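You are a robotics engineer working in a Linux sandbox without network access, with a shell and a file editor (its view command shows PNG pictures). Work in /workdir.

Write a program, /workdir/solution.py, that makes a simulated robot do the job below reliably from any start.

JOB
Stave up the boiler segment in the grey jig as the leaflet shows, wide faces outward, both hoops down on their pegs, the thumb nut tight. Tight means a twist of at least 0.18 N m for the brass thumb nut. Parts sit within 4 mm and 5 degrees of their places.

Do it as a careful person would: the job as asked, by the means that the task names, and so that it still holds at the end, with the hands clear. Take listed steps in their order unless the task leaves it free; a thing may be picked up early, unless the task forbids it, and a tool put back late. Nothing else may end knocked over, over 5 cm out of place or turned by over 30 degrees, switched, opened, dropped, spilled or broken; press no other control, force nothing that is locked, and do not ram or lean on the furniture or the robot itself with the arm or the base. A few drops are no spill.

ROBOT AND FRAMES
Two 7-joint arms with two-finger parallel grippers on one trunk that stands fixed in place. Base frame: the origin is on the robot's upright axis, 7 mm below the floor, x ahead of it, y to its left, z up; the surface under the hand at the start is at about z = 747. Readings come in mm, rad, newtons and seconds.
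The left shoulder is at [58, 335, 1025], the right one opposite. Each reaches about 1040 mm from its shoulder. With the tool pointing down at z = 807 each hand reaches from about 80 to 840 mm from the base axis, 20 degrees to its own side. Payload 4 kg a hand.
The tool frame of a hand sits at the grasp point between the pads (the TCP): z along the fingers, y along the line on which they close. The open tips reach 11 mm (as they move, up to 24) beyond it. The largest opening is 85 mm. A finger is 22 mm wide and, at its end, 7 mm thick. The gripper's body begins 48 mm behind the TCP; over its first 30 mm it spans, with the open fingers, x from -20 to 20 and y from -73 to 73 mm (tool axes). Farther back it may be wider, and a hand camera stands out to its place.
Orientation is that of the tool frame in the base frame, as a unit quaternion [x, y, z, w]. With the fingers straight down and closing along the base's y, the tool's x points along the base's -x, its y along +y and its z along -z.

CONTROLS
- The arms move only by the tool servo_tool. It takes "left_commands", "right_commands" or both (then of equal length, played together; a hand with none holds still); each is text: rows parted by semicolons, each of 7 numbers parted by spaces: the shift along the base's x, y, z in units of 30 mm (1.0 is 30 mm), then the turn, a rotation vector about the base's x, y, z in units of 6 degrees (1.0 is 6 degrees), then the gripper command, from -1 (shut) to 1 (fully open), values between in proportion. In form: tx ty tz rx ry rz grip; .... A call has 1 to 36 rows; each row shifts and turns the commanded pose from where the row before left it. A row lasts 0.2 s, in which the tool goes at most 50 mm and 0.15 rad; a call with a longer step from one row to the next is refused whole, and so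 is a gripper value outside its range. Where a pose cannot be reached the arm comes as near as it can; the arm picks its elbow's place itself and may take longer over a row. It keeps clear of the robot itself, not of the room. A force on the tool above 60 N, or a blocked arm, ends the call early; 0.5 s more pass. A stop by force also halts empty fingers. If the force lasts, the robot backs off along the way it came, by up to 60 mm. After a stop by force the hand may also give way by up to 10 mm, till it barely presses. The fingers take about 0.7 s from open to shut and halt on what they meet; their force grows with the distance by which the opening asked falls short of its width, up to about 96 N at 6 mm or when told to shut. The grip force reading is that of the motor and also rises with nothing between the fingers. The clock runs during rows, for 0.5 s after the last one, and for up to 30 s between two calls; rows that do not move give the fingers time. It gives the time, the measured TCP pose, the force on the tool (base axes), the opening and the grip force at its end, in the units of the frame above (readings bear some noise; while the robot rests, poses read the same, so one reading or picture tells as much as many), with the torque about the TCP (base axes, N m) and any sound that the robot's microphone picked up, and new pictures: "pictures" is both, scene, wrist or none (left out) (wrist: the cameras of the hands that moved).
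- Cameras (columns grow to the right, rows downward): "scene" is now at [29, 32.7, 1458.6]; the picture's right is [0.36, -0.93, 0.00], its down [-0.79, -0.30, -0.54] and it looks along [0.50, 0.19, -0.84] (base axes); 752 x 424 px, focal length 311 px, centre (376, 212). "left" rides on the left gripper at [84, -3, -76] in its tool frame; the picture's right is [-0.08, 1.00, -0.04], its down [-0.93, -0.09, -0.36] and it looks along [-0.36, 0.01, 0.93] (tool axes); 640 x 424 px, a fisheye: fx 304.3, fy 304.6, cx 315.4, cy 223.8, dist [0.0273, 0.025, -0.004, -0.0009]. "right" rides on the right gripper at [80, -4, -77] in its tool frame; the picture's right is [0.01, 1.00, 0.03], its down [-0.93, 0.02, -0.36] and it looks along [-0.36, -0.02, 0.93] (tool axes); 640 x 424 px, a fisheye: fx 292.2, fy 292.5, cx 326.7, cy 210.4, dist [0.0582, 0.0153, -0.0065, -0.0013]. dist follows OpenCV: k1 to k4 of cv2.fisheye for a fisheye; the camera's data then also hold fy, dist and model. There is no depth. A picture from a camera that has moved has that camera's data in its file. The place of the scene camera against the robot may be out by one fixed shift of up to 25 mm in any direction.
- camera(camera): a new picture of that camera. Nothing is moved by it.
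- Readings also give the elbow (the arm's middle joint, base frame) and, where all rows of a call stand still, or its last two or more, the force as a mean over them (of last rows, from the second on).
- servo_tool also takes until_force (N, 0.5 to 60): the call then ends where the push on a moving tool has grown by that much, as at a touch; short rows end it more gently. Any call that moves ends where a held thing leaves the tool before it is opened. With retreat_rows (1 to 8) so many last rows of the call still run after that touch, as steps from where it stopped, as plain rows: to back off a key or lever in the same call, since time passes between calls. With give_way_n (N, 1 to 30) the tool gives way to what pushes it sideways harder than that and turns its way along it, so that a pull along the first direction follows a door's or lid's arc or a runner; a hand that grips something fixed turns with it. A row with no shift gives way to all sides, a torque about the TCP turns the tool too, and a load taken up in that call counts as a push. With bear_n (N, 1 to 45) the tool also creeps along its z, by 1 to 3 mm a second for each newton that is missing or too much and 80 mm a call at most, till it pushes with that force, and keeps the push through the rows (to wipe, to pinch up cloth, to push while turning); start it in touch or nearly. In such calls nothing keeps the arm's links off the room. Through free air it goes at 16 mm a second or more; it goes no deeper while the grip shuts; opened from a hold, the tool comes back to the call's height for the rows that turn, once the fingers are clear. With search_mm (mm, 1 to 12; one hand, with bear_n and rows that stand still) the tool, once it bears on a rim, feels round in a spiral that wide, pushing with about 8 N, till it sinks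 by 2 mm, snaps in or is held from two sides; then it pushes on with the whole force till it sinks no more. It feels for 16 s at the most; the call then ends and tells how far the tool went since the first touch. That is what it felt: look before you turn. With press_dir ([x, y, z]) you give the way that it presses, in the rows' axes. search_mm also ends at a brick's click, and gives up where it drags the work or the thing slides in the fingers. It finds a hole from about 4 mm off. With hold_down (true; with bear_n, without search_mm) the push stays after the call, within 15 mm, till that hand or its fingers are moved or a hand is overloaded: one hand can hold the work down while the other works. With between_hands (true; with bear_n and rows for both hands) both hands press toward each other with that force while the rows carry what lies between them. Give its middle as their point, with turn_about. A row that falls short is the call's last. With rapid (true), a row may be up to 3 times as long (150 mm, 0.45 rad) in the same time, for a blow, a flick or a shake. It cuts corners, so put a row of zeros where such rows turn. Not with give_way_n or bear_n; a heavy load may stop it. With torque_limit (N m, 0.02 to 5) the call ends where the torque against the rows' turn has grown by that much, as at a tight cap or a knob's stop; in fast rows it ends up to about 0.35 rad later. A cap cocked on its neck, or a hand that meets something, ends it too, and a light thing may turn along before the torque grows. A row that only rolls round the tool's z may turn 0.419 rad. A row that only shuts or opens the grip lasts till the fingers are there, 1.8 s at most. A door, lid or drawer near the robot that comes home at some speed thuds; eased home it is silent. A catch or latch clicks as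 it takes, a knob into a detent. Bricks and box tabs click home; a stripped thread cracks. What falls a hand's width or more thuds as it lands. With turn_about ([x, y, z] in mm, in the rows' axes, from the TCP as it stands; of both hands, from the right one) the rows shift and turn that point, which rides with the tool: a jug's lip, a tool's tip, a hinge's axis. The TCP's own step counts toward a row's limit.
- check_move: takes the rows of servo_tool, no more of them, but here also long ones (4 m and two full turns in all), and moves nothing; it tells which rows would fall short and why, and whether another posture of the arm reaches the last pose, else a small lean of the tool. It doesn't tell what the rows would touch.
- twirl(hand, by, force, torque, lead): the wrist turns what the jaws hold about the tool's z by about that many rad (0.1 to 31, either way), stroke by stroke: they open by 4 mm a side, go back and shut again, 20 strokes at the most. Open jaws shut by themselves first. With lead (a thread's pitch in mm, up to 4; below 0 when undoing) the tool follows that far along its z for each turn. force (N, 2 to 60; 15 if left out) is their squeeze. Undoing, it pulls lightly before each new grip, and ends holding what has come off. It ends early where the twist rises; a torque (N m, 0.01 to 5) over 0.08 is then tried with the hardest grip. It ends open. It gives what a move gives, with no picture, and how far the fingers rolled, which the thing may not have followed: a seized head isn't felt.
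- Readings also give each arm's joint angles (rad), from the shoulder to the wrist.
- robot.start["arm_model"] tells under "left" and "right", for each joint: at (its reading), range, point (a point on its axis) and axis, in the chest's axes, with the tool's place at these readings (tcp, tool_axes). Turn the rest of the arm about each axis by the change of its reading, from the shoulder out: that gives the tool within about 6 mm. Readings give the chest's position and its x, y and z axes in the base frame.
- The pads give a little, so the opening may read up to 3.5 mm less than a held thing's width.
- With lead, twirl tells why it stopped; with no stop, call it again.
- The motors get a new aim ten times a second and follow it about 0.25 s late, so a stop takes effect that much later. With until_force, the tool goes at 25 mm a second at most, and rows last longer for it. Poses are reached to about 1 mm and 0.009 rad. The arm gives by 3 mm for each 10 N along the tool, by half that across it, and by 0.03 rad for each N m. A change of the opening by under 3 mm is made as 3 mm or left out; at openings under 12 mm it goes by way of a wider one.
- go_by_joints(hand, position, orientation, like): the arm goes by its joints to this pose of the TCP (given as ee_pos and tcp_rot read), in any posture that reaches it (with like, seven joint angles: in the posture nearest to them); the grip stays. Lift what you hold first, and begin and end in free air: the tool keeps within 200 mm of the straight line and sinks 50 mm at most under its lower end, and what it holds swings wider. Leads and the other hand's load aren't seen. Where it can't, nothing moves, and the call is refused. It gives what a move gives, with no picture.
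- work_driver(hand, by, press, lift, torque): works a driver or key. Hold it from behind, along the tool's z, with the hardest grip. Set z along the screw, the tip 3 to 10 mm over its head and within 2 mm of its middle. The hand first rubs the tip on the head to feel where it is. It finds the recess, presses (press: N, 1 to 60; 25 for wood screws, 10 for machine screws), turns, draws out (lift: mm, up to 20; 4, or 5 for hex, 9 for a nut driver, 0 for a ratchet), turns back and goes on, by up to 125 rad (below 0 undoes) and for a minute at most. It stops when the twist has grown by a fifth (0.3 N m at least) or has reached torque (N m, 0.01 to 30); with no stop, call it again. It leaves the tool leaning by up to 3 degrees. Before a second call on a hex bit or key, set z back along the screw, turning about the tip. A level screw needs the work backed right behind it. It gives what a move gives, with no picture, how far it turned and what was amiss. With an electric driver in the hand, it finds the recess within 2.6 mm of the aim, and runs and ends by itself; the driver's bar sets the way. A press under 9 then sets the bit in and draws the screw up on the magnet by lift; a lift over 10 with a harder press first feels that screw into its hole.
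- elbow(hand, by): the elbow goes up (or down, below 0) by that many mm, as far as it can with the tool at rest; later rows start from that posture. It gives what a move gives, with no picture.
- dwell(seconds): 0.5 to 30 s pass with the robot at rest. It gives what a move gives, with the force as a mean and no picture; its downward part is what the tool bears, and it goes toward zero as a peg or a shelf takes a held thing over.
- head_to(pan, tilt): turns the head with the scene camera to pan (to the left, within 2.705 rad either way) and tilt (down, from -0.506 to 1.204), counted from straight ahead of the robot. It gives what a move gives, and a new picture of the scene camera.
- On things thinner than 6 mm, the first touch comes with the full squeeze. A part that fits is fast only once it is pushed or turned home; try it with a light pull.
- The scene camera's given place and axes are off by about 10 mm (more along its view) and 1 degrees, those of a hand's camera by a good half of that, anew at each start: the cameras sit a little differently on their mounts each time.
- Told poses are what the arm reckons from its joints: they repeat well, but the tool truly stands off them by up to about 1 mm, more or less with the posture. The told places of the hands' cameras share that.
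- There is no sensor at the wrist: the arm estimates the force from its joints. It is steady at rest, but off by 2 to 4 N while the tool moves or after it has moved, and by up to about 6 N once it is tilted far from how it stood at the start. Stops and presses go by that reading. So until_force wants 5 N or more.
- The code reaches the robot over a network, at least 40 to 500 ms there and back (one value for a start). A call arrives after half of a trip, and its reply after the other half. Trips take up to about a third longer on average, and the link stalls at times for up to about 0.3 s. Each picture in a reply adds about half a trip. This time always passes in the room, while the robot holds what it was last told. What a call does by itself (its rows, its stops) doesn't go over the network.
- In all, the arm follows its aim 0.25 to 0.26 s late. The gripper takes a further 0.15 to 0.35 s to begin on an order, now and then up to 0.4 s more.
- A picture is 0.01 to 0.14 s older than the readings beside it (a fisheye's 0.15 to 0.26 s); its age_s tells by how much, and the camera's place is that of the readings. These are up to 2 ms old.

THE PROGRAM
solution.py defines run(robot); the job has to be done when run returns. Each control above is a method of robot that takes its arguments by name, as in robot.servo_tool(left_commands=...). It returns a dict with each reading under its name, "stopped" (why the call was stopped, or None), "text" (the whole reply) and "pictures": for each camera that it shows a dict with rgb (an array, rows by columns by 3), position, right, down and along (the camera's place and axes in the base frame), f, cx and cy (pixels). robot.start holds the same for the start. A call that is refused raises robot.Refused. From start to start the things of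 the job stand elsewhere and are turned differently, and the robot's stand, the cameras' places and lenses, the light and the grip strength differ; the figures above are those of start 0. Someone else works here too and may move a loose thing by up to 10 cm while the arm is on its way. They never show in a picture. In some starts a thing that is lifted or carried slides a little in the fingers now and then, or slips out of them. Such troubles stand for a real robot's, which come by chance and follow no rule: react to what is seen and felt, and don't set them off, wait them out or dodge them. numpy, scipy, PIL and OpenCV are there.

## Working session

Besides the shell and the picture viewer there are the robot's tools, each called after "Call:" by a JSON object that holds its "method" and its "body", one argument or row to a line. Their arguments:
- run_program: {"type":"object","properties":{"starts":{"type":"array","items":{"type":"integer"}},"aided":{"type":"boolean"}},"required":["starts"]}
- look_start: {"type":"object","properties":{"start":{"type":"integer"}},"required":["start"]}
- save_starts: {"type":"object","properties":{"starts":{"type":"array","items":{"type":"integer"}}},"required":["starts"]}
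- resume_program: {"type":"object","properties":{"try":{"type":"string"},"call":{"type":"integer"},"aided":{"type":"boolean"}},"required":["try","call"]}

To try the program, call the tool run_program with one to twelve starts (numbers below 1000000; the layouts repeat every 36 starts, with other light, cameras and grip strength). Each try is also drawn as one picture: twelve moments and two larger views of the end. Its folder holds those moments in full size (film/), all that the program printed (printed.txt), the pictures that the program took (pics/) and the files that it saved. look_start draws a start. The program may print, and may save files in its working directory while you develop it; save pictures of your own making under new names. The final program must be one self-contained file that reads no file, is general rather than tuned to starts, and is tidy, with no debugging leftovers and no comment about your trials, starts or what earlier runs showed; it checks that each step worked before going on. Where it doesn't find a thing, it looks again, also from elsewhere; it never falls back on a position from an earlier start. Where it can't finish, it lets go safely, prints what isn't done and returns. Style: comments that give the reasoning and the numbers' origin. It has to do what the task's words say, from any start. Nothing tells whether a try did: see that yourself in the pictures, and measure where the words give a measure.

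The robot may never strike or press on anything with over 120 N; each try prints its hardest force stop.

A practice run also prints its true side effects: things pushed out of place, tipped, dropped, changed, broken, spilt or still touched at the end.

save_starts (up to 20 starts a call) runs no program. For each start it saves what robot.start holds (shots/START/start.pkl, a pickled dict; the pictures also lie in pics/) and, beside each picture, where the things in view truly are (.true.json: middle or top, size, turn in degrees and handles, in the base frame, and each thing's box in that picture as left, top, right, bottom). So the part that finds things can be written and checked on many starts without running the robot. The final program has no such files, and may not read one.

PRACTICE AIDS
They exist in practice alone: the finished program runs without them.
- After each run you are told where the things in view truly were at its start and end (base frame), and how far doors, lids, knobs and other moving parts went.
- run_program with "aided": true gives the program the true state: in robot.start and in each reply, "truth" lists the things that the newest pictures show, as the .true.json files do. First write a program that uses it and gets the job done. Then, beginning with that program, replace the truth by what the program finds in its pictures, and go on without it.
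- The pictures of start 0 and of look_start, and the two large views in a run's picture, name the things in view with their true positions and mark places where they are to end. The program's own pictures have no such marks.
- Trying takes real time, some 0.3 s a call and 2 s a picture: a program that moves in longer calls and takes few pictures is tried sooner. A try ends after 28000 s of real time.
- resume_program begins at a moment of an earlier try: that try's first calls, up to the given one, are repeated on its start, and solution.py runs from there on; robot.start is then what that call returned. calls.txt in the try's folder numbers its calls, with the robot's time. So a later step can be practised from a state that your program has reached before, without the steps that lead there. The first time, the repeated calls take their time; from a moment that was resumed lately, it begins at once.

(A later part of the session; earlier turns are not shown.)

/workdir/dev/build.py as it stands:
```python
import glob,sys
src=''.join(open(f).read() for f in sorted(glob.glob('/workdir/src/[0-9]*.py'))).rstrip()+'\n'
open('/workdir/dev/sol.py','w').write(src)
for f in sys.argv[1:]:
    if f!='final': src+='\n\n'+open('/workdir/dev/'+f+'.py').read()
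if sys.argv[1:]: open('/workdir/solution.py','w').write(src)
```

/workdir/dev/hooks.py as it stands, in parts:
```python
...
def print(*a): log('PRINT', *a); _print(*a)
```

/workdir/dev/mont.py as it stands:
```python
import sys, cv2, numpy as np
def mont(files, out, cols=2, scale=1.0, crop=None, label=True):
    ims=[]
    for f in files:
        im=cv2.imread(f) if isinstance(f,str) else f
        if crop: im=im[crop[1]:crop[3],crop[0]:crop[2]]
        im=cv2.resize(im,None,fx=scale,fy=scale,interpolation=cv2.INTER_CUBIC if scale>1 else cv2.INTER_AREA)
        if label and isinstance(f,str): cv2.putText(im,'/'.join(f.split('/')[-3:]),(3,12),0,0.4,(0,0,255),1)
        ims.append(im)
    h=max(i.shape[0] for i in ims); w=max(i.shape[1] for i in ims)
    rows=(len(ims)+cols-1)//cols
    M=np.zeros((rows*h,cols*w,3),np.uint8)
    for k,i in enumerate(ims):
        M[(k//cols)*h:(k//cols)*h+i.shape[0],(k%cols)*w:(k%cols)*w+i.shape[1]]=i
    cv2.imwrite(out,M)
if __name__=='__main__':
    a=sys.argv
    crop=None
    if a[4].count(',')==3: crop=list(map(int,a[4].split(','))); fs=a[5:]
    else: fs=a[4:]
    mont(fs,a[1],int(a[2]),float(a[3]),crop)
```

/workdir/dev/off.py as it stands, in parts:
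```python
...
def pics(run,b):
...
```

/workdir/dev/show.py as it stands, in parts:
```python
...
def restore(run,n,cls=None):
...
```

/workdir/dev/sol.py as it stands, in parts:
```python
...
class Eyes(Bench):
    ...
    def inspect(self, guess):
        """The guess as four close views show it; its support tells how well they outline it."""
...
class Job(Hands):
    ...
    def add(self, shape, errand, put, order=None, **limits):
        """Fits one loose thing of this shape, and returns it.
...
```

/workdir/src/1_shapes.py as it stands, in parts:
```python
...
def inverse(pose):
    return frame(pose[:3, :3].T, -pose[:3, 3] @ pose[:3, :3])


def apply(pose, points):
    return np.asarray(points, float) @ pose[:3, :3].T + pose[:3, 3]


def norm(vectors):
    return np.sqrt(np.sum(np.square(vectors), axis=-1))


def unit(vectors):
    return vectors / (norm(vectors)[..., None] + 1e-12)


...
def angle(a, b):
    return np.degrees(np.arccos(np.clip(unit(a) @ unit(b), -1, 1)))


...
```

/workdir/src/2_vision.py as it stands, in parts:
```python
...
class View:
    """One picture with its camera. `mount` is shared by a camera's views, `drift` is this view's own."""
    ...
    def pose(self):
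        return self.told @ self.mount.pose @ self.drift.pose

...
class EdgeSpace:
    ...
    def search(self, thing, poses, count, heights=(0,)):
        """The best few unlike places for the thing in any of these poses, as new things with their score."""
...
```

View /tmp/o.png

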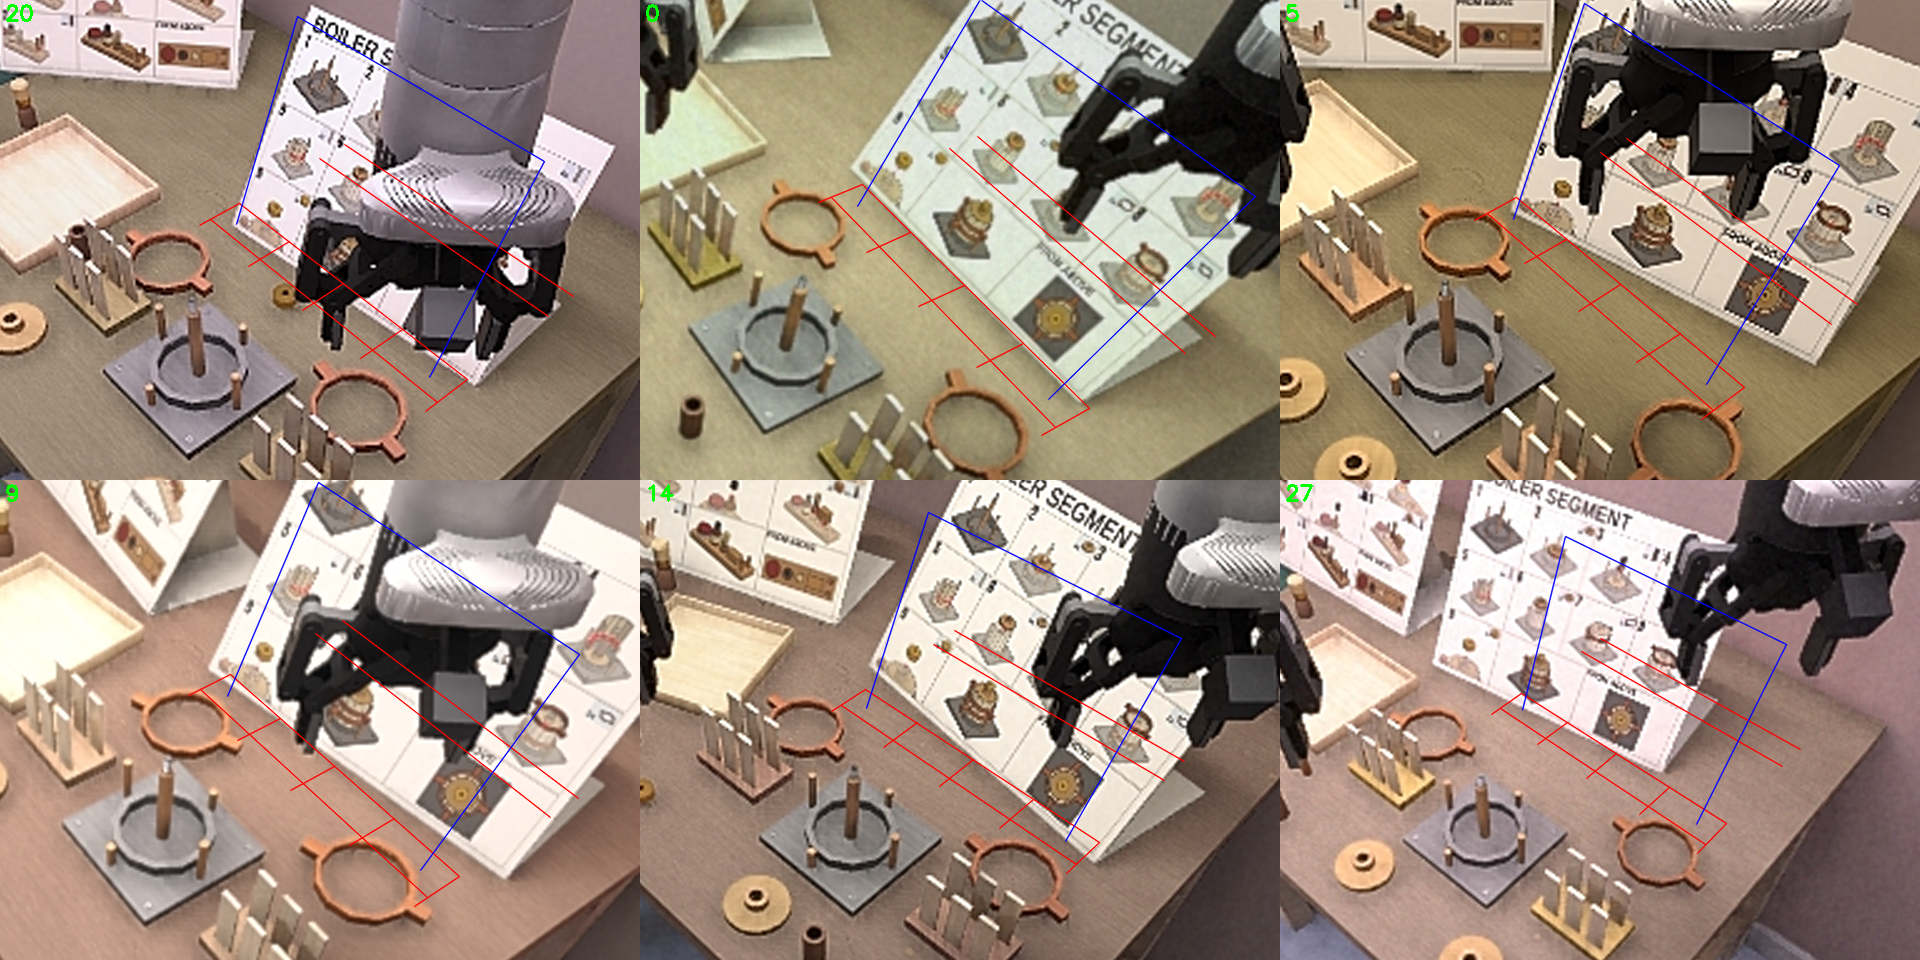

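```bash
cd /workdir/dev && python3 show.py /tmp/o.png 030_56:428,432,438,468; grep -n "INSPECT\|PICK thumb" ../runs/030_start56/log.txt | head -12; sed -n 1,35p ../src/1_shapes.py; sed -n 190,232p ../src/1_shapes.py
```

```text
546:INSPECT hoop 0.0 > 0.64 [ -0.3   1.4 104.8] z [-0.01  0.    1.  ] 
569:INSPECT hoop 0.0 > 0.67 [ 0.1  0.3 49.1] z [-0.   -0.01  1.  ] 
601:INSPECT hoop 0.0 > 0.64 [  0.3  -0.3 105.8] z [0.01 0.01 1.  ] true (0.6, 0.6, -0.4) tilt 1/1
624:INSPECT hoop 0.0 > 0.62 [ 0.1 -0.2 76. ] z [-0.    0.01  1.  ] true (0.4, 0.6, 0.4) tilt 0/0
625:PICK thumb nut left 0.64 tilt 30 at [-25. 155.   9.] to [200. 125.   0.]
658:INSPECT thumb nut 0.61 > 0.55 [51.5 95.   7.2] z [ 0.03 -0.   -1.  ] 
660:PICK thumb nut right 16.94 tilt 32 at [51. 95.  7.] to [ -92. -137.   16.]
694:INSPECT thumb nut 0.63 > 0.57 [51.5 95.2  8. ] z [ 0.01  0.   -1.  ] 
696:PICK thumb nut right 22.71 tilt 30 at [51. 95.  8.] to [ -92. -137.   16.]
729:INSPECT thumb nut 0.62 > 0.59 [51.3 95.3  7.5] z [ 0.01 -0.   -1.  ] 
731:PICK thumb nut right 31.68 tilt 60 at [51. 95.  8.] to [ -42. -137.   16.]
740:PICK thumb nut right 39.3 tilt 60 at [51. 95.  8.] to [ 148. -143.   16.]
"""Staves up the boiler segment in its jig, in the order of the leaflet.

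Everything is found by matching the edges of simple solid models against the hand cameras' pictures.
The jig serves as the calibration target for the cameras and gives the size of the kit. Each part is
looked at again just before it is gripped, again in the hand over the jig, and once more in its place.

Lengths are in mm and angles in degrees unless said otherwise. A pose is a 4 x 4 matrix.
"""
import contextlib
import itertools

import cv2
import numpy as np
from scipy.optimize import linear_sum_assignment
from scipy.spatial.transform import Rotation

X, Y, Z = np.eye(3)


class Failed(Exception):
    """A step did not work; the text says which."""


class Lost(Exception):
    """A thing is not where it was thought to be, or has left the hand, near this place."""

    def __init__(self, place):
        super().__init__()
        self.place = place


# ----------------------------------------------------------------------------------------------
# Poses
# ----------------------------------------------------------------------------------------------

class Shape:
    """A kind of thing. It looks the same again after a turn by `period` about its z (0: it is round)."""

    def __init__(self, name, period, solids):
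        self.name, self.period, self.solids = name, period, solids
        self.hull = np.vstack([solid.fixed_edges[:, :3] for solid in solids]
                              + [[*(corner + solid.at), z] for solid in solids
                                 for corner in solid.corners for z in (solid.bottom, solid.top)])
        self.height = self.hull[:, 2].max()
        self.middle = Z * (self.height + self.hull[:, 2].min()) / 2
        self.extent = norm(self.hull - self.middle).max()


# The kit at its nominal size, as measured with calibrated close-up pictures. Origins lie at the
# middle of the underside; the jig's lies on top of its plate, with x toward a tall peg.
PLATE, RING_TOP, POST_TOP, STUD_TOP = 12.6, 15.7, 96.9, 114.7
PEG_CIRCLE, SHORT_PEG, TALL_PEG = 65.0, 28.2, 54.6
DISC_TOP, LUG = 11.6, 14.4
JIG = Shape("jig", 180, [
    Solid(-PLATE, 0, rectangle(76.7, 76.7)), Solid(0, RING_TOP, polygon(12, 52.8), hole=44.6),
    Solid(0, POST_TOP, 7.44), Solid(POST_TOP, STUD_TOP, 3.9),
    *(Solid(0, TALL_PEG, 4.53, at=(side * PEG_CIRCLE, 0)) for side in (1, -1)),
    *(Solid(0, SHORT_PEG, 4.53, at=(0, side * PEG_CIRCLE)) for side in (1, -1))])
FORMER = Shape("former", 0, [Solid(0.5, DISC_TOP - 0.8, 38.3, hole=7.94), Solid(DISC_TOP, 24.5, 13.85, hole=7.94)])
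SLEEVE = Shape("sleeve", 0, [Solid(0, 51.0, 12.2, hole=7.96)])
NUT = Shape("thumb nut", 0, [Solid(0, 4.0, 8.3, hole=3.8), Solid(4.0, 17.1, 15.6, hole=3.8)])
HOOP = Shape("hoop", 180, [Solid(0, 13.0, polygon(12, 50.4), hole=44.8),
                           *(Solid(0, 13.0, rectangle(12.6, LUG / 2), at=(side * 60.7, 0)) for side in (1, -1))])
# The wide face of a stave looks toward its -y.
STAVE = Shape("stave", 360, [Solid(0, 87.0, [(-11.35, -2.38), (11.35, -2.38), (10.05, 2.38), (-10.05, 2.38)])])
# Between neighbours of the same wood, nothing else of a stave stands out.
STAVE_TOP = Shape("stave", 360, [Ridge(STAVE.height - 0.1, STAVE.height, STAVE.solids[0].corners)])
# The upper end of a stave, from its top face alone to more than half of it.
STUBS = [Shape("stave", 360, [Solid(STAVE.height - length, STAVE.height, STAVE.solids[0].corners)])
         for length in (0.1, 14, 28, 52)]
RACK = Shape("rack", 180, [Solid(0, 14.7, rectangle(54.6, 33.8))])
SLOTS = [np.array([33.95 * column, 20.75 * row, 3.9]) for row in (-1, 1) for column in (-1, 0, 1)]
FULL_RACK = Shape("rack", 180, RACK.solids + [Solid(z, z + STAVE.height, rectangle(11, 2.38), at=(x, y))
                                              for x, y, z in SLOTS])
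STICK = Shape("wax stick", 0, [Solid(0, 46.0, 5.5)])
# These are the same with either end up.
REVERSIBLE = (SLEEVE, HOOP, STAVE)
```

View /tmp/o.png

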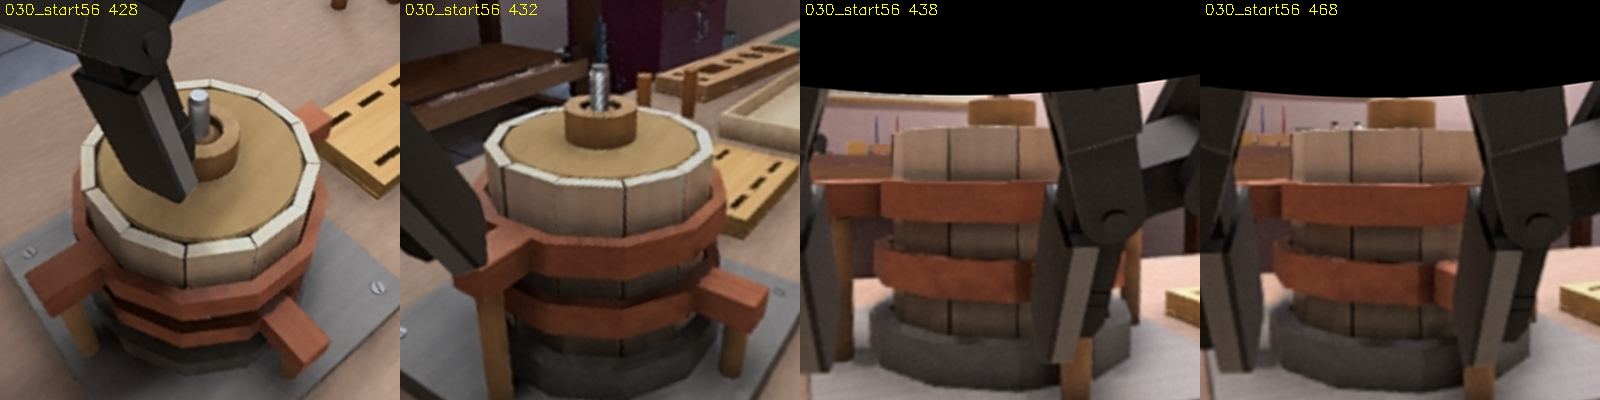

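```bash
cd /workdir && sed -n 15,128p src/7_job.py; sed -n 330,369p src/7_job.py; cat src/9_run.py
```

```text
class Job(Hands):
    """The steps of the leaflet."""

    def in_jig(self, height, yaw=0):
        return self.jig.pose @ shift(Z * height * self.size) @ turn(Z * yaw)

    def seat(self, way):
        return self.in_jig(0, way + 90) @ shift(-Y * STAVE_CIRCLE * self.size)

    def loose(self, shape):
        return [thing for thing in self.all(shape) if thing not in self.fitted]

    def sits(self, thing, goals, slack=3, lean=4.5):
        """Whether a thing is at one of the goals, at most `slack` mm above it and turned by at most `lean`.

        The usual limits are a little under the 4 mm and 5 degrees allowed. A stave is judged by its foot: in
        the groove it may lean by 7 degrees, until the hoops hold it."""
        point, lean = (0 * Z, 8) if thing.shape is STAVE else (thing.shape.middle, lean)
        for goal in goals:
            miss = thing.world(point) - thing.at(goal).world(point)
            twist = norm(turn_between(goal, thing.pose)) if thing.shape.period else angle(thing.axis, Z)
            if norm(miss[:2]) < 3 and miss[2] < slack and twist < lean:
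                return True
        return False

    def add(self, shape, errand, put, order=None, **limits):
        """Fits one loose thing of this shape, and returns it.

        `put` takes it on from over its goal, and tells whether it went in. A thing that is lost on the way is
        looked for and taken anew, unless it already `sits` within the limits; so is one that does not go in.
        `order` tells which to try first."""
        def easiest_first():
            return sorted(self.loose(shape), key=lambda thing: self.plan(thing, errand).cost)

        order, under_way = order or easiest_first, []
        for _ in range(14):
            thing, plan, direct = self.next_move(under_way or order(), errand)
            under_way = []
            try:
                if not plan:
                    self.shove(thing)
                elif self.attempt(thing, plan, errand.rise, put if direct else None):
                    break
                elif not direct:
                    under_way = [thing]
                elif shape is STAVE:
                    # What does not go in may be blocked by a stave that was upset.
                    self.check_ring()
                elif self.ring:
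                    self.add_staves()
            except Lost as loss:
                self.rise_clear(self.active)
                self.search_for(thing, loss.place, errand.goals)
                if self.sits(thing, errand.goals, **limits):
                    break
        else:
            raise Failed(f"a {shape.name} could not be brought to its place")
        self.fitted.append(thing)
        return thing

    def attempt(self, thing, plan, rise, put):
        """Carries out one plan; without `put` the thing is only set down. Returns whether it is fitted."""
        arm = plan.arm
        try:
            self.pick(thing, plan)
            if not put:
                self.set_down(arm, plan.goal)
                return False
            self.travel(arm, shift(rise * Z) @ plan.goal @ plan.grip.pose)
            for _ in range(2):
                self.measure_load(arm)
                if put(arm, plan.goal, rise):
                    return True
                arm.nudge(Z * (plan.goal[2, 3] + rise - arm.carried[2, 3]), 8, rest=2)
        except Failed as failure:
            print(f"Trying again, since {failure}.")
        if arm.load:
            self.lay_aside(arm)
        return False

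    def check_seated(self, arm, thing, goal, felt, **limits):
        """One picture will do for a thing that was felt to go all the way down; else it is looked at closely."""
        if not (felt and self.confirm(thing, self.aligned_view(arm)) and self.sits(thing, [goal])):
            self.look_over(thing)
            if not self.sits(thing, [goal], **limits):
                raise Lost(thing.middle)

    def lower(self, arm, goal, force=10):
        """Lowers the load toward just under the goal until it bears; returns how far it stays above."""
        arm.carry(shift(-3 * Z) @ goal, 4, until_force=force)
        return arm.carried[2, 3] - goal[2, 3]

    def feel_in(self, arm, force, width):
        arm.follow([], rest=3, bear_n=force, search_mm=width, press_dir=[0, 0, -1])

    # The formers and the sleeve ----------------------------------------------------------------

    def slide_on(self, arm, goal, rise):
        """Lowers a former or the sleeve over the stud and the post, feeling for the way where it catches."""
        thing, mouth = arm.load, (self.in_jig(POST_TOP) - goal)[2, 3]
        arm.carry(shift(Z * (rise - 3)) @ goal, 5)
        arm.carry(shift(Z * (mouth + 3)) @ goal, 5, until_force=8)
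        for _ in range(4):
            # Nothing catches in the last 7 mm, so a thing that seems to has slid in the fingers.
            if (short := self.lower(arm, goal)) < 7:
                break
            self.feel_in(arm, 10, 4)
        else:
            return False
        self.release(arm, 12, goal)
        self.check_seated(arm, thing, goal, short < 2.5)
        return True

    def add_to_post(self, shape, height, floor, tilts):
    # The nut -----------------------------------------------------------------------------------

    def put_nut(self, arm, goal, rise):
        """Sets the nut on the stud; it sinks by about 7 mm before its thread takes."""
        arm.carry(shift(Z * rise / 4) @ goal, 4)
        arm.carry(shift(-Z * 12) @ goal, 2, until_force=7)
        if arm.carried[2, 3] > goal[2, 3] - 3:
            self.feel_in(arm, 8, 4)
        return arm.carried[2, 3] < goal[2, 3] - 2

    def screw_down(self, nut, errand):
        """Turns the nut with the wrist's roll, whose axis has to be the stud's. True if it came tight."""
        arm, home = self.active, self.in_jig(2 * FORMER.height + SLEEVE.height)
        if arm.load and (norm((arm.tool - home)[:2, 3]) > 2 or angle(arm.tool[:3, 2], -Z) > 2):
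            self.release(arm, 12, arm.carried)
        if not arm.load:
            nut.pose = shift(Z * (nut.pose - home)[2, 3]) @ home
            arm = self.reach_round(nut, errand)
        arm.load, nut.pose, self.things = None, home, [*self.besides(nut), nut]
        for _ in range(6):
            reply = self.link.call("twirl", hand=arm.side, by=31, force=20, torque=TORQUE, lead=PITCH)
            if tight := "torque asked" in (reply["stopped"] or ""):
                break
        arm.aim, arm.opening = arm.tool, arm.width
        self.rise_clear(arm, 45)
        if not self.confirm(nut, self.aligned_view(arm)):
            self.locate(nut, home)
        return tight and self.sits(nut, [home])

    def add_nut(self):
        nut, goals = self.all(NUT)[0], [self.in_jig(STUD_TOP, yaw) for yaw in range(0, 360, 30)]
        errand = Errand(round_grips(NUT.solids[-1].radius * self.size, 4, (0,)), goals, 15)
        for _ in range(3):
            if not self.sits(nut, goals, slack=-2):
                self.add(NUT, errand, self.put_nut, order=lambda: [nut], slack=-2)
            if self.screw_down(nut, errand):
                return
        raise Failed("the nut did not screw down tight")


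def run(robot):
    job = Job(robot)
    steps = [("finding the kit", job.survey), ("the lower former", job.add_lower_former),
             ("the sleeve", job.add_sleeve), ("the staves", job.add_staves),
             ("the upper former", job.add_upper_former),
             ("the hoop on the short pegs", lambda: job.add_hoop(SHORT_PEG, 90)),
             ("the hoop on the tall pegs", lambda: job.add_hoop(TALL_PEG, 0)), ("the thumb nut", job.add_nut)]
    try:
        while steps:
            steps[0][1]()
            steps.pop(0)
    except Exception as trouble:
        # Whatever went wrong, the hands still have to let go and come clear.
        reason = trouble if isinstance(trouble, Failed) else f"{trouble!r} came up"
        print(f"Stopped, since {reason}. Not done: {', '.join(name for name, _ in steps)}.")
    job.stand_back()
```

```bash
cd /workdir/dev && cat show.py; python3 - <<'E'
import cv2,glob,re
fs=sorted(glob.glob('/workdir/runs/030_start56/pics/*.png'))
sel=[f for f in fs if re.search(r'/(476|478|480|487)_',f)]
import numpy as np
ims=[cv2.imread(f) for f in sel]
cv2.imwrite('/tmp/o.png',np.vstack([np.hstack(ims[:2]),np.hstack(ims[2:])]))
E
```

```text
"""show.py out run:call[,call..] ... [-r radius] [-z height] [-s size] [-c cols] [-p x,y]: crops of hand pictures around the jig"""
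from off import *
def opt(k,d):
    if k in sys.argv:
        i=sys.argv.index(k); v=sys.argv[i+1]; del sys.argv[i:i+2]; return eval(v)
    return d
SH={s.name:s for s in (JIG,FORMER,SLEEVE,NUT,HOOP,STAVE,RACK,STICK)}
def restore(run,n,cls=None):
    k=int(run.split('start')[1]); b=(cls or Job)(Mock(k%36)); S=pickle.load(open(f'/workdir/runs/{run}/states.pkl','rb'))
    s=S[max([m for m in S if m<=n] or [min(S)])]
    b.things=[Thing(SH[a],p,z) for a,p,z,f in s['things']]; b.jig=b.things[0]; b.fitted=[t for t,r in zip(b.things,s['things']) if r[3]]
    for a,m,l in zip(b.arms,s['mounts'],s['loads']):
        a.mount.pose=m
        if l: a.load,a.held=Thing(SH[l[0]],np.eye(4),b.size),l[1]
    meta=pickle.load(open(f'/workdir/runs/{run}/meta.pkl','rb'))
    for m in sorted(meta):
        if m<=n: b.link.reply={**b.link.reply,**meta[m]}; b.link.robot.r.update(meta[m])
    for a in b.arms: a.aim=a.tool
    return b
def crop(v,c,r,size,label=''):
    """a pinhole crop, upright"""
    z=unit(c-v.eye); up=Z if abs(z[2])<.97 else -v.pose[:3,1]; x=unit(np.cross(z,up)); y=np.cross(z,x); g=np.linspace(-r,r,size)
    P=c+g[None,:,None]*x+g[:,None,None]*y
    im=np.ascontiguousarray(sample(v.rgb,v.project(P),cv2.INTER_CUBIC)[...,::-1]); cv2.putText(im,label,(4,14),0,.5,(0,255,255)); return im
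def sheet(ims,cols,out):
    ims=ims+[ims[0]*0]*(-len(ims)%cols); cv2.imwrite(out,np.vstack([np.hstack(ims[i:i+cols]) for i in range(0,len(ims),cols)]))
if __name__=='__main__':
    r,z,size,cols,p=opt('-r',85),opt('-z',60),opt('-s',400),opt('-c',4),opt('-p',(0,0)); ims=[]
    for a in sys.argv[2:]:
        run,ns=a.split(':'); run=run.replace('_','_start')
        for n in map(int,ns.split(',')):
            b=restore(run,n); P=pics(run,b); n=min(P,key=lambda m:abs(m-n))
            ims.append(crop(P[n](),b.jig.world((*p,z)),r,size,f'{run} {n}'))
    sheet(ims,min(cols,len(ims)),sys.argv[1])
```

View /tmp/o.png

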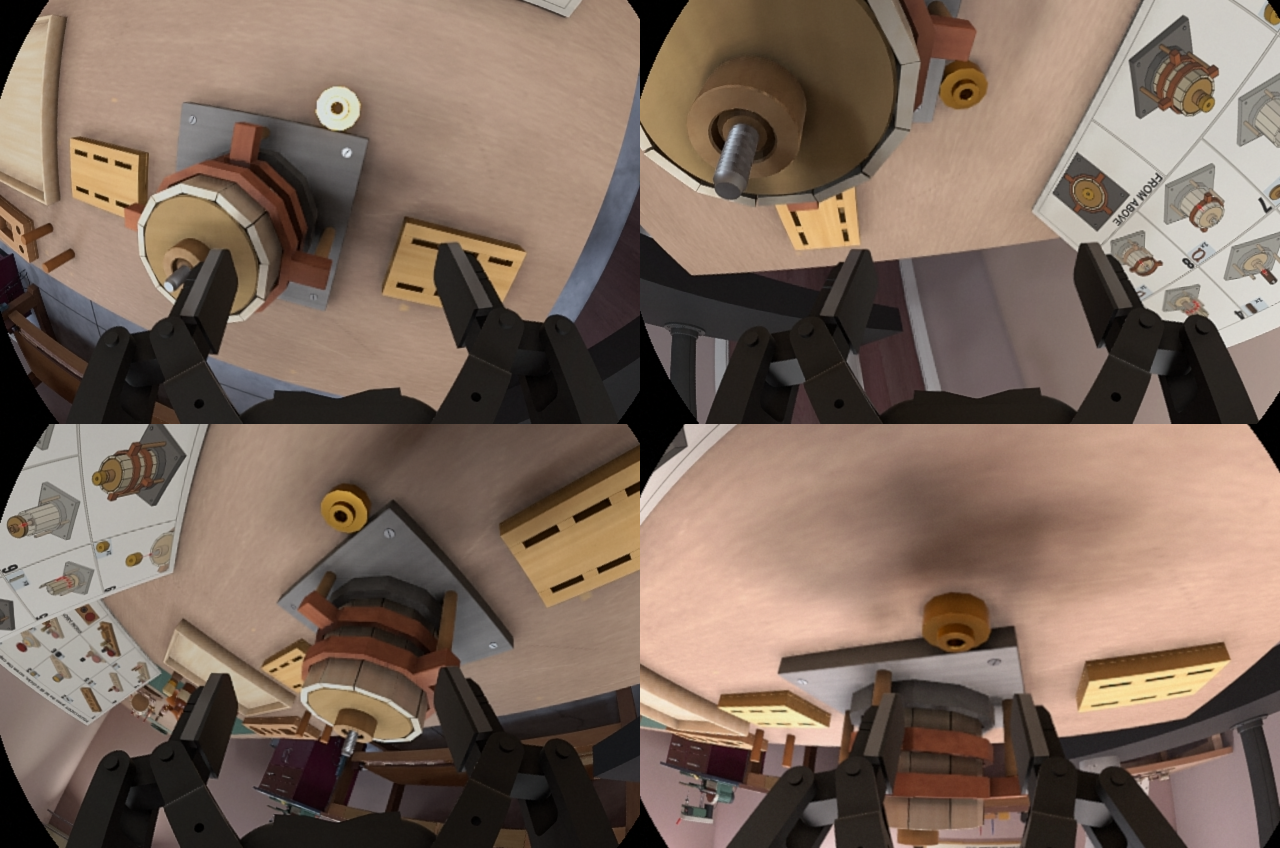

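```bash
cd /workdir/dev && cat off.py | head -40; cat > /tmp/t.py <<'E'
from show import *
import glob,os
from scipy.optimize import least_squares
sift=cv2.SIFT_create()
def rays(v,uv):
    # numeric inverse of project on the unit sphere
    d=v.data if hasattr(v,'data') else None
    return None
import inspect; print(inspect.getsource(View.__init__)); print(inspect.getsource(View.project))
E
python3 - < /tmp/t.py; cat ../runs/0[23]*/log.txt | grep ^PICK | awk '{for(i=1;i<=NF;i++) if($i=="tilt") print $(i-1), $0}' | sort -n -r | awk '$1>5' | grep -v "thumb nut right" | cut -d' ' -f2- | head -50
```

```text
from sol import *
from mock import Mock
import glob,json,pickle,re,time,sys
from mont import mont
np.set_printoptions(suppress=True,precision=2,linewidth=220)
def pics(run,b):
    meta=pickle.load(open(f'/workdir/runs/{run}/meta.pkl','rb')); out={}
    cs=iter([int(l.split()[0][1:]) for l in open(f'/workdir/runs/{run}/log.txt') if l[0]=='#' and ' camer ' in l])
    for f in sorted(glob.glob(f'/workdir/runs/{run}/pics/*.png'),key=lambda f:int(f.split('/')[-1].split('_')[0])):
        n,h=re.search(r'(\d+)_(\w+)\.png',f.split('/')[-1]).groups(); n=int(n)
        if n==0 or h=='scene': continue
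        n=next(cs)
        def mk(f=f,n=n,h=h):
            p=json.load(open(f[:-4]+'.json')); p['rgb']=cv2.imread(f)[...,::-1]; m=meta[n]
            return View(p,b.arms[h=='right'].mount,frame(Rotation.from_quat(m[h+'_tcp_rot']).as_matrix(),m[h+'_ee_pos']),m[h+'_gripper_width'])
        out[n]=mk; mk.file=f
    return out
def draw(v,things,others=(),size=500,pad=12):
    ms=[v.match(t,[*things,*others],1.5) for t in things]; P=np.vstack([m[0] for m in ms]); e=np.concatenate([m[2] for m in ms]); w=np.concatenate([m[3] for m in ms])
    uv=v.project(P if len(P) else things[0].middle[None]); c=(uv.min(0)+uv.max(0))/2; h=(uv.max(0)-uv.min(0)).max()/2+pad; k=size/2/h
    M=np.array([[k,0,size/2-k*c[0]],[0,k,size/2-k*c[1]]]); im=cv2.warpAffine(v.rgb[...,::-1].copy(),M,(size,size),flags=cv2.INTER_CUBIC)
    for p,ee,ww in zip(uv@M[:,:2].T+M[:,2],e,w): cv2.circle(im,tuple(np.round(p).astype(int).tolist()),1,(255,0,0) if ww<.3 else (0,255,0) if abs(ee)<.8 else (0,0,255),-1)
    return im
def bench(run):
    k=int(run.split('start')[1]); b=Bench(Mock(k)); b.find_jig(); P=pics(run,b); ns=sorted(P)
    vs=[P[n]() for n in ns[:14]]; b.calibrate([a.first_view for a in b.arms]+vs[:10]); return b,vs
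    def __init__(self, picture, mount, tool, opening):
        left, _, right = np.linalg.svd(np.array([picture[key] for key in ("right", "down", "along")]).T)
        self.told = frame(left @ right, picture["position"])
        self.mount, self.drift = mount, Offset()
        self.focal = np.array([picture["f"], picture.get("fy", picture["f"])])
        self.centre = np.array([picture["cx"], picture["cy"]])
        self.bend = picture.get("dist") if picture.get("model") == "fisheye" else None
        self.rgb = np.array(picture["rgb"], np.uint8)
        self.clear = self._clear_part(tool, opening)

    def project(self, points):
        seen = apply(inverse(self.pose), points)
        if self.bend is None:
            return self.centre + self.focal * seen[..., :2] / np.maximum(seen[..., 2:], 1e-3)
        off_axis = norm(seen[..., :2]) + 1e-9
        theta = np.arctan2(off_axis, seen[..., 2])
        bent = theta * np.polyval([*self.bend[::-1], 1], np.minimum(theta, 1.4) ** 2)
        return self.centre + self.focal * seen[..., :2] * (bent / off_axis)[..., None]

PICK stave left 6.43 tilt 18 at [-104.  -28.   18.] to [-100. -135.    0.]
```

```bash
cd /workdir/dev && cat > /tmp/t.py <<'E'
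from show import *
import glob,os
sift=cv2.SIFT_create(); bf=cv2.BFMatcher(); rng=np.random.default_rng(0)
def rays(v,uv):
    p=cv2.fisheye.undistortPoints(uv.reshape(-1,1,2).astype(float),np.array([[v.focal[0],0,v.centre[0]],[0,v.focal[1],v.centre[1]],[0,0,1]]),np.array(v.bend,float)).reshape(-1,2)
    return unit(np.c_[p,np.ones(len(p))])@v.pose[:3,:3].T
done=set()
for d in sorted(glob.glob('../runs/0[23]*_start*'),reverse=True):
    run=os.path.basename(d); k=int(run.split('start')[1])%36
    if k in done or not os.path.exists(d+'/states.pkl') or len(glob.glob(d+'/pics/*.png'))<40: continue
    done.add(k)
    b=restore(run,60); P=pics(run,b); T=inverse(b.top); F=[]
    for n in sorted(P)[:26]:
        v=P[n]()
        kp,de=sift.detectAndCompute(cv2.cvtColor(v.rgb,cv2.COLOR_RGB2GRAY),None)
        r=rays(v,np.array([q.pt for q in kp]))@T[:3,:3].T; e=apply(T,v.eye)
        t=(250+.5*e[2]-e[1])/(r[:,1]-.5*r[:,2]); h=e+r*t[:,None]; m=(t>0)&(abs(h[:,0])<330)&(h[:,2]>-20)&(h[:,2]<350)
        if m.sum()>30: F.append((e,r[m],de[m]))
    pts=[]
    for (e1,r1,d1),(e2,r2,d2) in itertools.combinations(F,2):
        if norm(e1-e2)<60: continue
        for a,c in bf.knnMatch(d1,d2,k=2):
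            if a.distance<.7*c.distance:
                u,w=r1[a.queryIdx],r2[a.trainIdx]; s=np.linalg.lstsq(np.c_[u,-w],e2-e1,rcond=None)[0]
                if norm(e1+s[0]*u-e2-s[1]*w)<1.5 and angle(u,w)>8: pts.append(e1+s[0]*u)
    pts=np.array(pts).reshape(-1,3); pts=pts[(pts[:,2]>10)&(pts[:,1]>170)&(pts[:,1]<600)&(abs(pts[:,0])<350)]
    if len(pts)<20: print(run,'few'); continue
    A=np.c_[np.ones(len(pts)),pts[:,0],pts[:,2]]; best=None
    for _ in range(300):
        i=rng.choice(len(pts),3,replace=False); c=np.linalg.lstsq(A[i],pts[i,1],rcond=None)[0]; m=abs(A@c-pts[:,1])<4
        if best is None or m.sum()>best.sum(): best=m
    c=np.linalg.lstsq(A[best],pts[best,1],rcond=None)[0]; q=pts[best]
    print(run,k,best.sum(),c,'x',q[:,0].min().round(),q[:,0].max().round(),'z',q[:,2].max().round(),'foot min',(c[0]+c[1]*q[:,0]).min().round(),flush=True)
E
timeout 560 python3 - < /tmp/t.py
```

```text
030_start70 34 1176 [233.83  -0.12   0.58] x -203.0 208.0 z 250.0 foot min 208.0
030_start68 32 2796 [221.37  -0.05   0.59] x -207.0 240.0 z 270.0 foot min 210.0
030_start65 29 2979 [225.03   0.01   0.57] x -312.0 75.0 z 215.0 foot min 222.0
030_start63 27 3184 [239.12   0.13   0.58] x -303.0 111.0 z 221.0 foot min 200.0
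030_start62 26 3990 [216.49  -0.13   0.58] x -295.0 129.0 z 234.0 foot min 199.0
030_start61 25 6683 [218.46   0.02   0.58] x -169.0 228.0 z 245.0 foot min 215.0
030_start59 23 4287 [217.53  -0.07   0.57] x -235.0 172.0 z 263.0 foot min 205.0
030_start58 22 4332 [241.98  -0.03   0.58] x -196.0 242.0 z 286.0 foot min 234.0
030_start56 20 3500 [204.86   0.08   0.57] x -181.0 210.0 z 245.0 foot min 191.0
030_start55 19 4531 [185.44   0.01   0.58] x -260.0 139.0 z 233.0 foot min 183.0
030_start54 18 5618 [238.68   0.11   0.58] x -247.0 193.0 z 273.0 foot min 212.0
030_start53 17 2298 [232.45   0.16   0.59] x -245.0 191.0 z 269.0 foot min 194.0
029_start52 16 3108 [240.34  -0.07   0.57] x -197.0 257.0 z 272.0 foot min 223.0
029_start51 15 4020 [220.1    0.18   0.58] x -175.0 217.0 z 246.0 foot min 188.0
029_start49 13 4019 [222.87   0.11   0.57] x -230.0 166.0 z 238.0 foot min 197.0
029_start47 11 1971 [211.99   0.09   0.58] x -224.0 163.0 z 250.0 foot min 191.0
029_start45 9 4168 [229.26   0.13   0.57] x -194.0 237.0 z 248.0 foot min 204.0
029_start42 6 4326 [247.18  -0.22   0.59] x -205.0 193.0 z 252.0 foot min 205.0
029_start37 1 3946 [227.12   0.17   0.58] x -180.0 263.0 z 279.0 foot min 197.0
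029_start36 0 2785 [236.17  -0.01   0.58] x -203.0 208.0 z 227.0 foot min 233.0
028_start30 30 3662 [234.81  -0.22   0.59] x -247.0 134.0 z 244.0 foot min 205.0
028_start21 21 3430 [231.08   0.01   0.58] x -139.0 281.0 z 258.0 foot min 230.0
026_start8 8 2949 [223.65  -0.16   0.58] x -227.0 173.0 z 272.0 foot min 196.0
026_start5 5 3607 [245.44   0.26   0.59] x -178.0 240.0 z 258.0 foot min 200.0
026_start33 33 3002 [206.96  -0.03   0.58] x -277.0 130.0 z 238.0 foot min 204.0
026_start31 31 2554 [194.74   0.13   0.58] x -174.0 271.0 z 280.0 foot min 173.0
026_start24 24 4679 [191.72   0.04   0.58] x -136.0 224.0 z 247.0 foot min 187.0
025_start7 7 5847 [192.29   0.11   0.58] x -162.0 269.0 z 238.0 foot min 175.0
025_start4 4 3395 [243.85   0.11   0.58] x -198.0 212.0 z 257.0 foot min 222.0
025_start3 3 698 [196.93  -0.19   0.58] x -336.0 54.0 z 217.0 foot min 187.0
025_start28 28 2028 [229.25   0.26   0.59] x -199.0 241.0 z 263.0 foot min 177.0
025_start10 10 1777 [220.17   0.13   0.57] x -152.0 269.0 z 268.0 foot min 201.0
024_start2 2 1718 [229.73   0.05   0.56] x -225.0 224.0 z 265.0 foot min 219.0
024_start14 14 6037 [210.8   -0.17   0.57] x -349.0 205.0 z 268.0 foot min 175.0
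024_start12 12 3589 [199.08   0.11   0.58] x -202.0 170.0 z 245.0 foot min 176.0
```

```bash
cd /workdir/dev && cat t_fallplan.py; cat ed.py; python3 build.py; (timeout 500 python3 t_plan.py "range(0,36,2)" > /tmp/before0.txt & timeout 500 python3 t_plan.py "range(1,36,2)" > /tmp/before1.txt; wait); sort -n /tmp/before?.txt | head -40
```

```text
from t_plan import *
def one(k):
    rng=np.random.default_rng(k); out=[]
    for name,tilts in (('stave',(90,)),('sleeve',(90,)),('nut',(90,180)),('former',(0,180))):
        m,j=mockjob(k%36); sh=SH[name]; t0=time.time()
        for a in j.arms: a.unwind()
        if not j.all(sh): continue
        t=j.all(sh)[0]; s=j.size
        if name in('stave','nut'):
            for st,w in zip(j.all(STAVE)[name=='stave':],SEATS): st.pose=j.seat(w); j.fitted.append(st)
            for o in [j.all(FORMER)[0],j.all(SLEEVE)[0]]+(j.all(HOOP)+j.all(FORMER)[1:])*(name=='nut'): j.things.remove(o)
        if name=='former': j.things.remove(j.all(FORMER)[1])
        tilt=rng.choice(tilts)
        while True:
            p=(rng.uniform(-260,290),rng.uniform(-200,170),0)
            t.pose=shift(apply(j.top,p))@turn(Z*rng.uniform(0,360))@t.resting(turn((X if sh is STAVE else Y)*tilt))
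            if sh is STAVE and any(r.distance(t.middle[None])[0]<0 for r in j.all(RACK)): t.pose=shift(Z*14.7*s)@t.pose
            if not j.collides(t,.3): break
        def sf(th,pl,g): th.pose=shift(pl-th.middle)@th.pose; j.txt.append('DRAG')
        j.search_for=sf
        try: dict(stave=j.add_staves,sleeve=j.add_sleeve,nut=j.add_nut,former=j.add_upper_former)[name]()
        except Failed as e: j.txt.append('FAIL '+str(e)[:22]+str(np.round(p[:2])))
        out.append(' '.join(j.txt[:5]+j.txt[5:][-1:])+' %ds'%(time.time()-t0))
    return f'{k} '+' | '.join(out)
from multiprocessing import Pool
with Pool(2) as p:
    for s in p.imap(one,eval(sys.argv[1])): print(s,flush=True)
import glob
def rep(a,b,n=1):
    hits=[f for f in sorted(glob.glob('/workdir/src/*.py')) if a in open(f).read()]
    tot=sum(open(f).read().count(a) for f in hits)
    assert tot==n,(tot,a[:80])
    for f in hits:
        s=open(f).read(); open(f,'w').write(s.replace(a,b))
def repdef(name,new):
    """replace a def (method or function) by name"""
    import re
    hits=[(f,m) for f in sorted(glob.glob('/workdir/src/*.py')) for m in re.finditer(r'^( *)def '+name+r'\(',open(f).read(),re.M)]
    assert len(hits)==1,(name,len(hits))
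    f,m=hits[0]; s=open(f).read(); ind=len(m.group(1)); L=s[m.start():].split('\n'); k=1
    while k<len(L) and (not L[k].strip() or len(L[k])-len(L[k].lstrip())>ind): k+=1
    if new.strip():
        while not L[k-1].strip(): k-=1
    open(f,'w').write(s[:m.start()]+(new.strip('\n')+'\n' if new.strip() else '')+'\n'.join(L[k:]))Traceback (most recent call last):
  File "/workdir/dev/t_plan.py", line 42, in <module>
    for f in (j.add_lower_former,j.add_sleeve,j.add_staves,j.add_upper_former,lambda:j.add_hoop(SHORT_PEG,90),lambda:j.add_hoop(TALL_PEG,0),j.add_nut): f()
                                                                                                                                                        ~^^
  File "/workdir/dev/sol.py", line 1815, in add_lower_former
    self.add_to_post(FORMER, 0, DISC_TOP * self.size + 1.7, (30, 36, 42))
    ~~~~~~~~~~~~~~~~^^^^^^^^^^^^^^^^^^^^^^^^^^^^^^^^^^^^^^^^^^^^^^^^^^^^^
  File "/workdir/dev/sol.py", line 1811, in add_to_post
    self.add(shape, Errand(grips, goals, (STUD_TOP - height) * self.size + 12), self.slide_on)
    ~~~~~~~~^^^^^^^^^^^^^^^^^^^^^^^^^^^^^^^^^^^^^^^^^^^^^^^^^^^^^^^^^^^^^^^^^^^^^^^^^^^^^^^^^^
  File "/workdir/dev/sol.py", line 1736, in add
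    elif self.attempt(thing, plan, errand.rise, put if direct else None):
         ~~~~~~~~~~~~^^^^^^^^^^^^^^^^^^^^^^^^^^^^^^^^^^^^^^^^^^^^^^^^^^^
  File "/workdir/dev/sol.py", line 1766, in attempt
    if put(arm, plan.goal, rise):
       ~~~^^^^^^^^^^^^^^^^^^^^^^
  File "/workdir/dev/sol.py", line 1805, in slide_on
    self.check_seated(arm, thing, goal, short < 2.5)
    ~~~~~~~~~~~~~~~~~^^^^^^^^^^^^^^^^^^^^^^^^^^^^^^^
  File "/workdir/dev/sol.py", line 1777, in check_seated
    if not (felt and self.confirm(thing, self.aligned_view(arm)) and self.sits(thing, [goal])):
                                         ~~~~~~~~~~~~~~~~~^^^^^
  File "/workdir/dev/sol.py", line 1001, in aligned_view
    fit([self.jig], [view], [Freedom(view.drift, 0.6, 0.06)], self.things + loads)
                                     ^^^^^^^^^^
AttributeError: 'NoneType' object has no attribute 'drift'
Traceback (most recent call last):
  File "/workdir/dev/t_plan.py", line 42, in <module>
    for f in (j.add_lower_former,j.add_sleeve,j.add_staves,j.add_upper_former,lambda:j.add_hoop(SHORT_PEG,90),lambda:j.add_hoop(TALL_PEG,0),j.add_nut): f()
                                                                                                                                                        ~^^
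  File "/workdir/dev/sol.py", line 1815, in add_lower_former
    self.add_to_post(FORMER, 0, DISC_TOP * self.size + 1.7, (30, 36, 42))
    ~~~~~~~~~~~~~~~~^^^^^^^^^^^^^^^^^^^^^^^^^^^^^^^^^^^^^^^^^^^^^^^^^^^^^
  File "/workdir/dev/sol.py", line 1811, in add_to_post
    self.add(shape, Errand(grips, goals, (STUD_TOP - height) * self.size + 12), self.slide_on)
    ~~~~~~~~^^^^^^^^^^^^^^^^^^^^^^^^^^^^^^^^^^^^^^^^^^^^^^^^^^^^^^^^^^^^^^^^^^^^^^^^^^^^^^^^^^
  File "/workdir/dev/sol.py", line 1736, in add
    elif self.attempt(thing, plan, errand.rise, put if direct else None):
         ~~~~~~~~~~~~^^^^^^^^^^^^^^^^^^^^^^^^^^^^^^^^^^^^^^^^^^^^^^^^^^^
  File "/workdir/dev/sol.py", line 1766, in attempt
    if put(arm, plan.goal, rise):
       ~~~^^^^^^^^^^^^^^^^^^^^^^
  File "/workdir/dev/sol.py", line 1805, in slide_on
    self.check_seated(arm, thing, goal, short < 2.5)
    ~~~~~~~~~~~~~~~~~^^^^^^^^^^^^^^^^^^^^^^^^^^^^^^^
  File "/workdir/dev/sol.py", line 1777, in check_seated
    if not (felt and self.confirm(thing, self.aligned_view(arm)) and self.sits(thing, [goal])):
                                         ~~~~~~~~~~~~~~~~~^^^^^
  File "/workdir/dev/sol.py", line 1001, in aligned_view
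    fit([self.jig], [view], [Freedom(view.drift, 0.6, 0.06)], self.things + loads)
                                     ^^^^^^^^^^
AttributeError: 'NoneType' object has no attribute 'drift'
```

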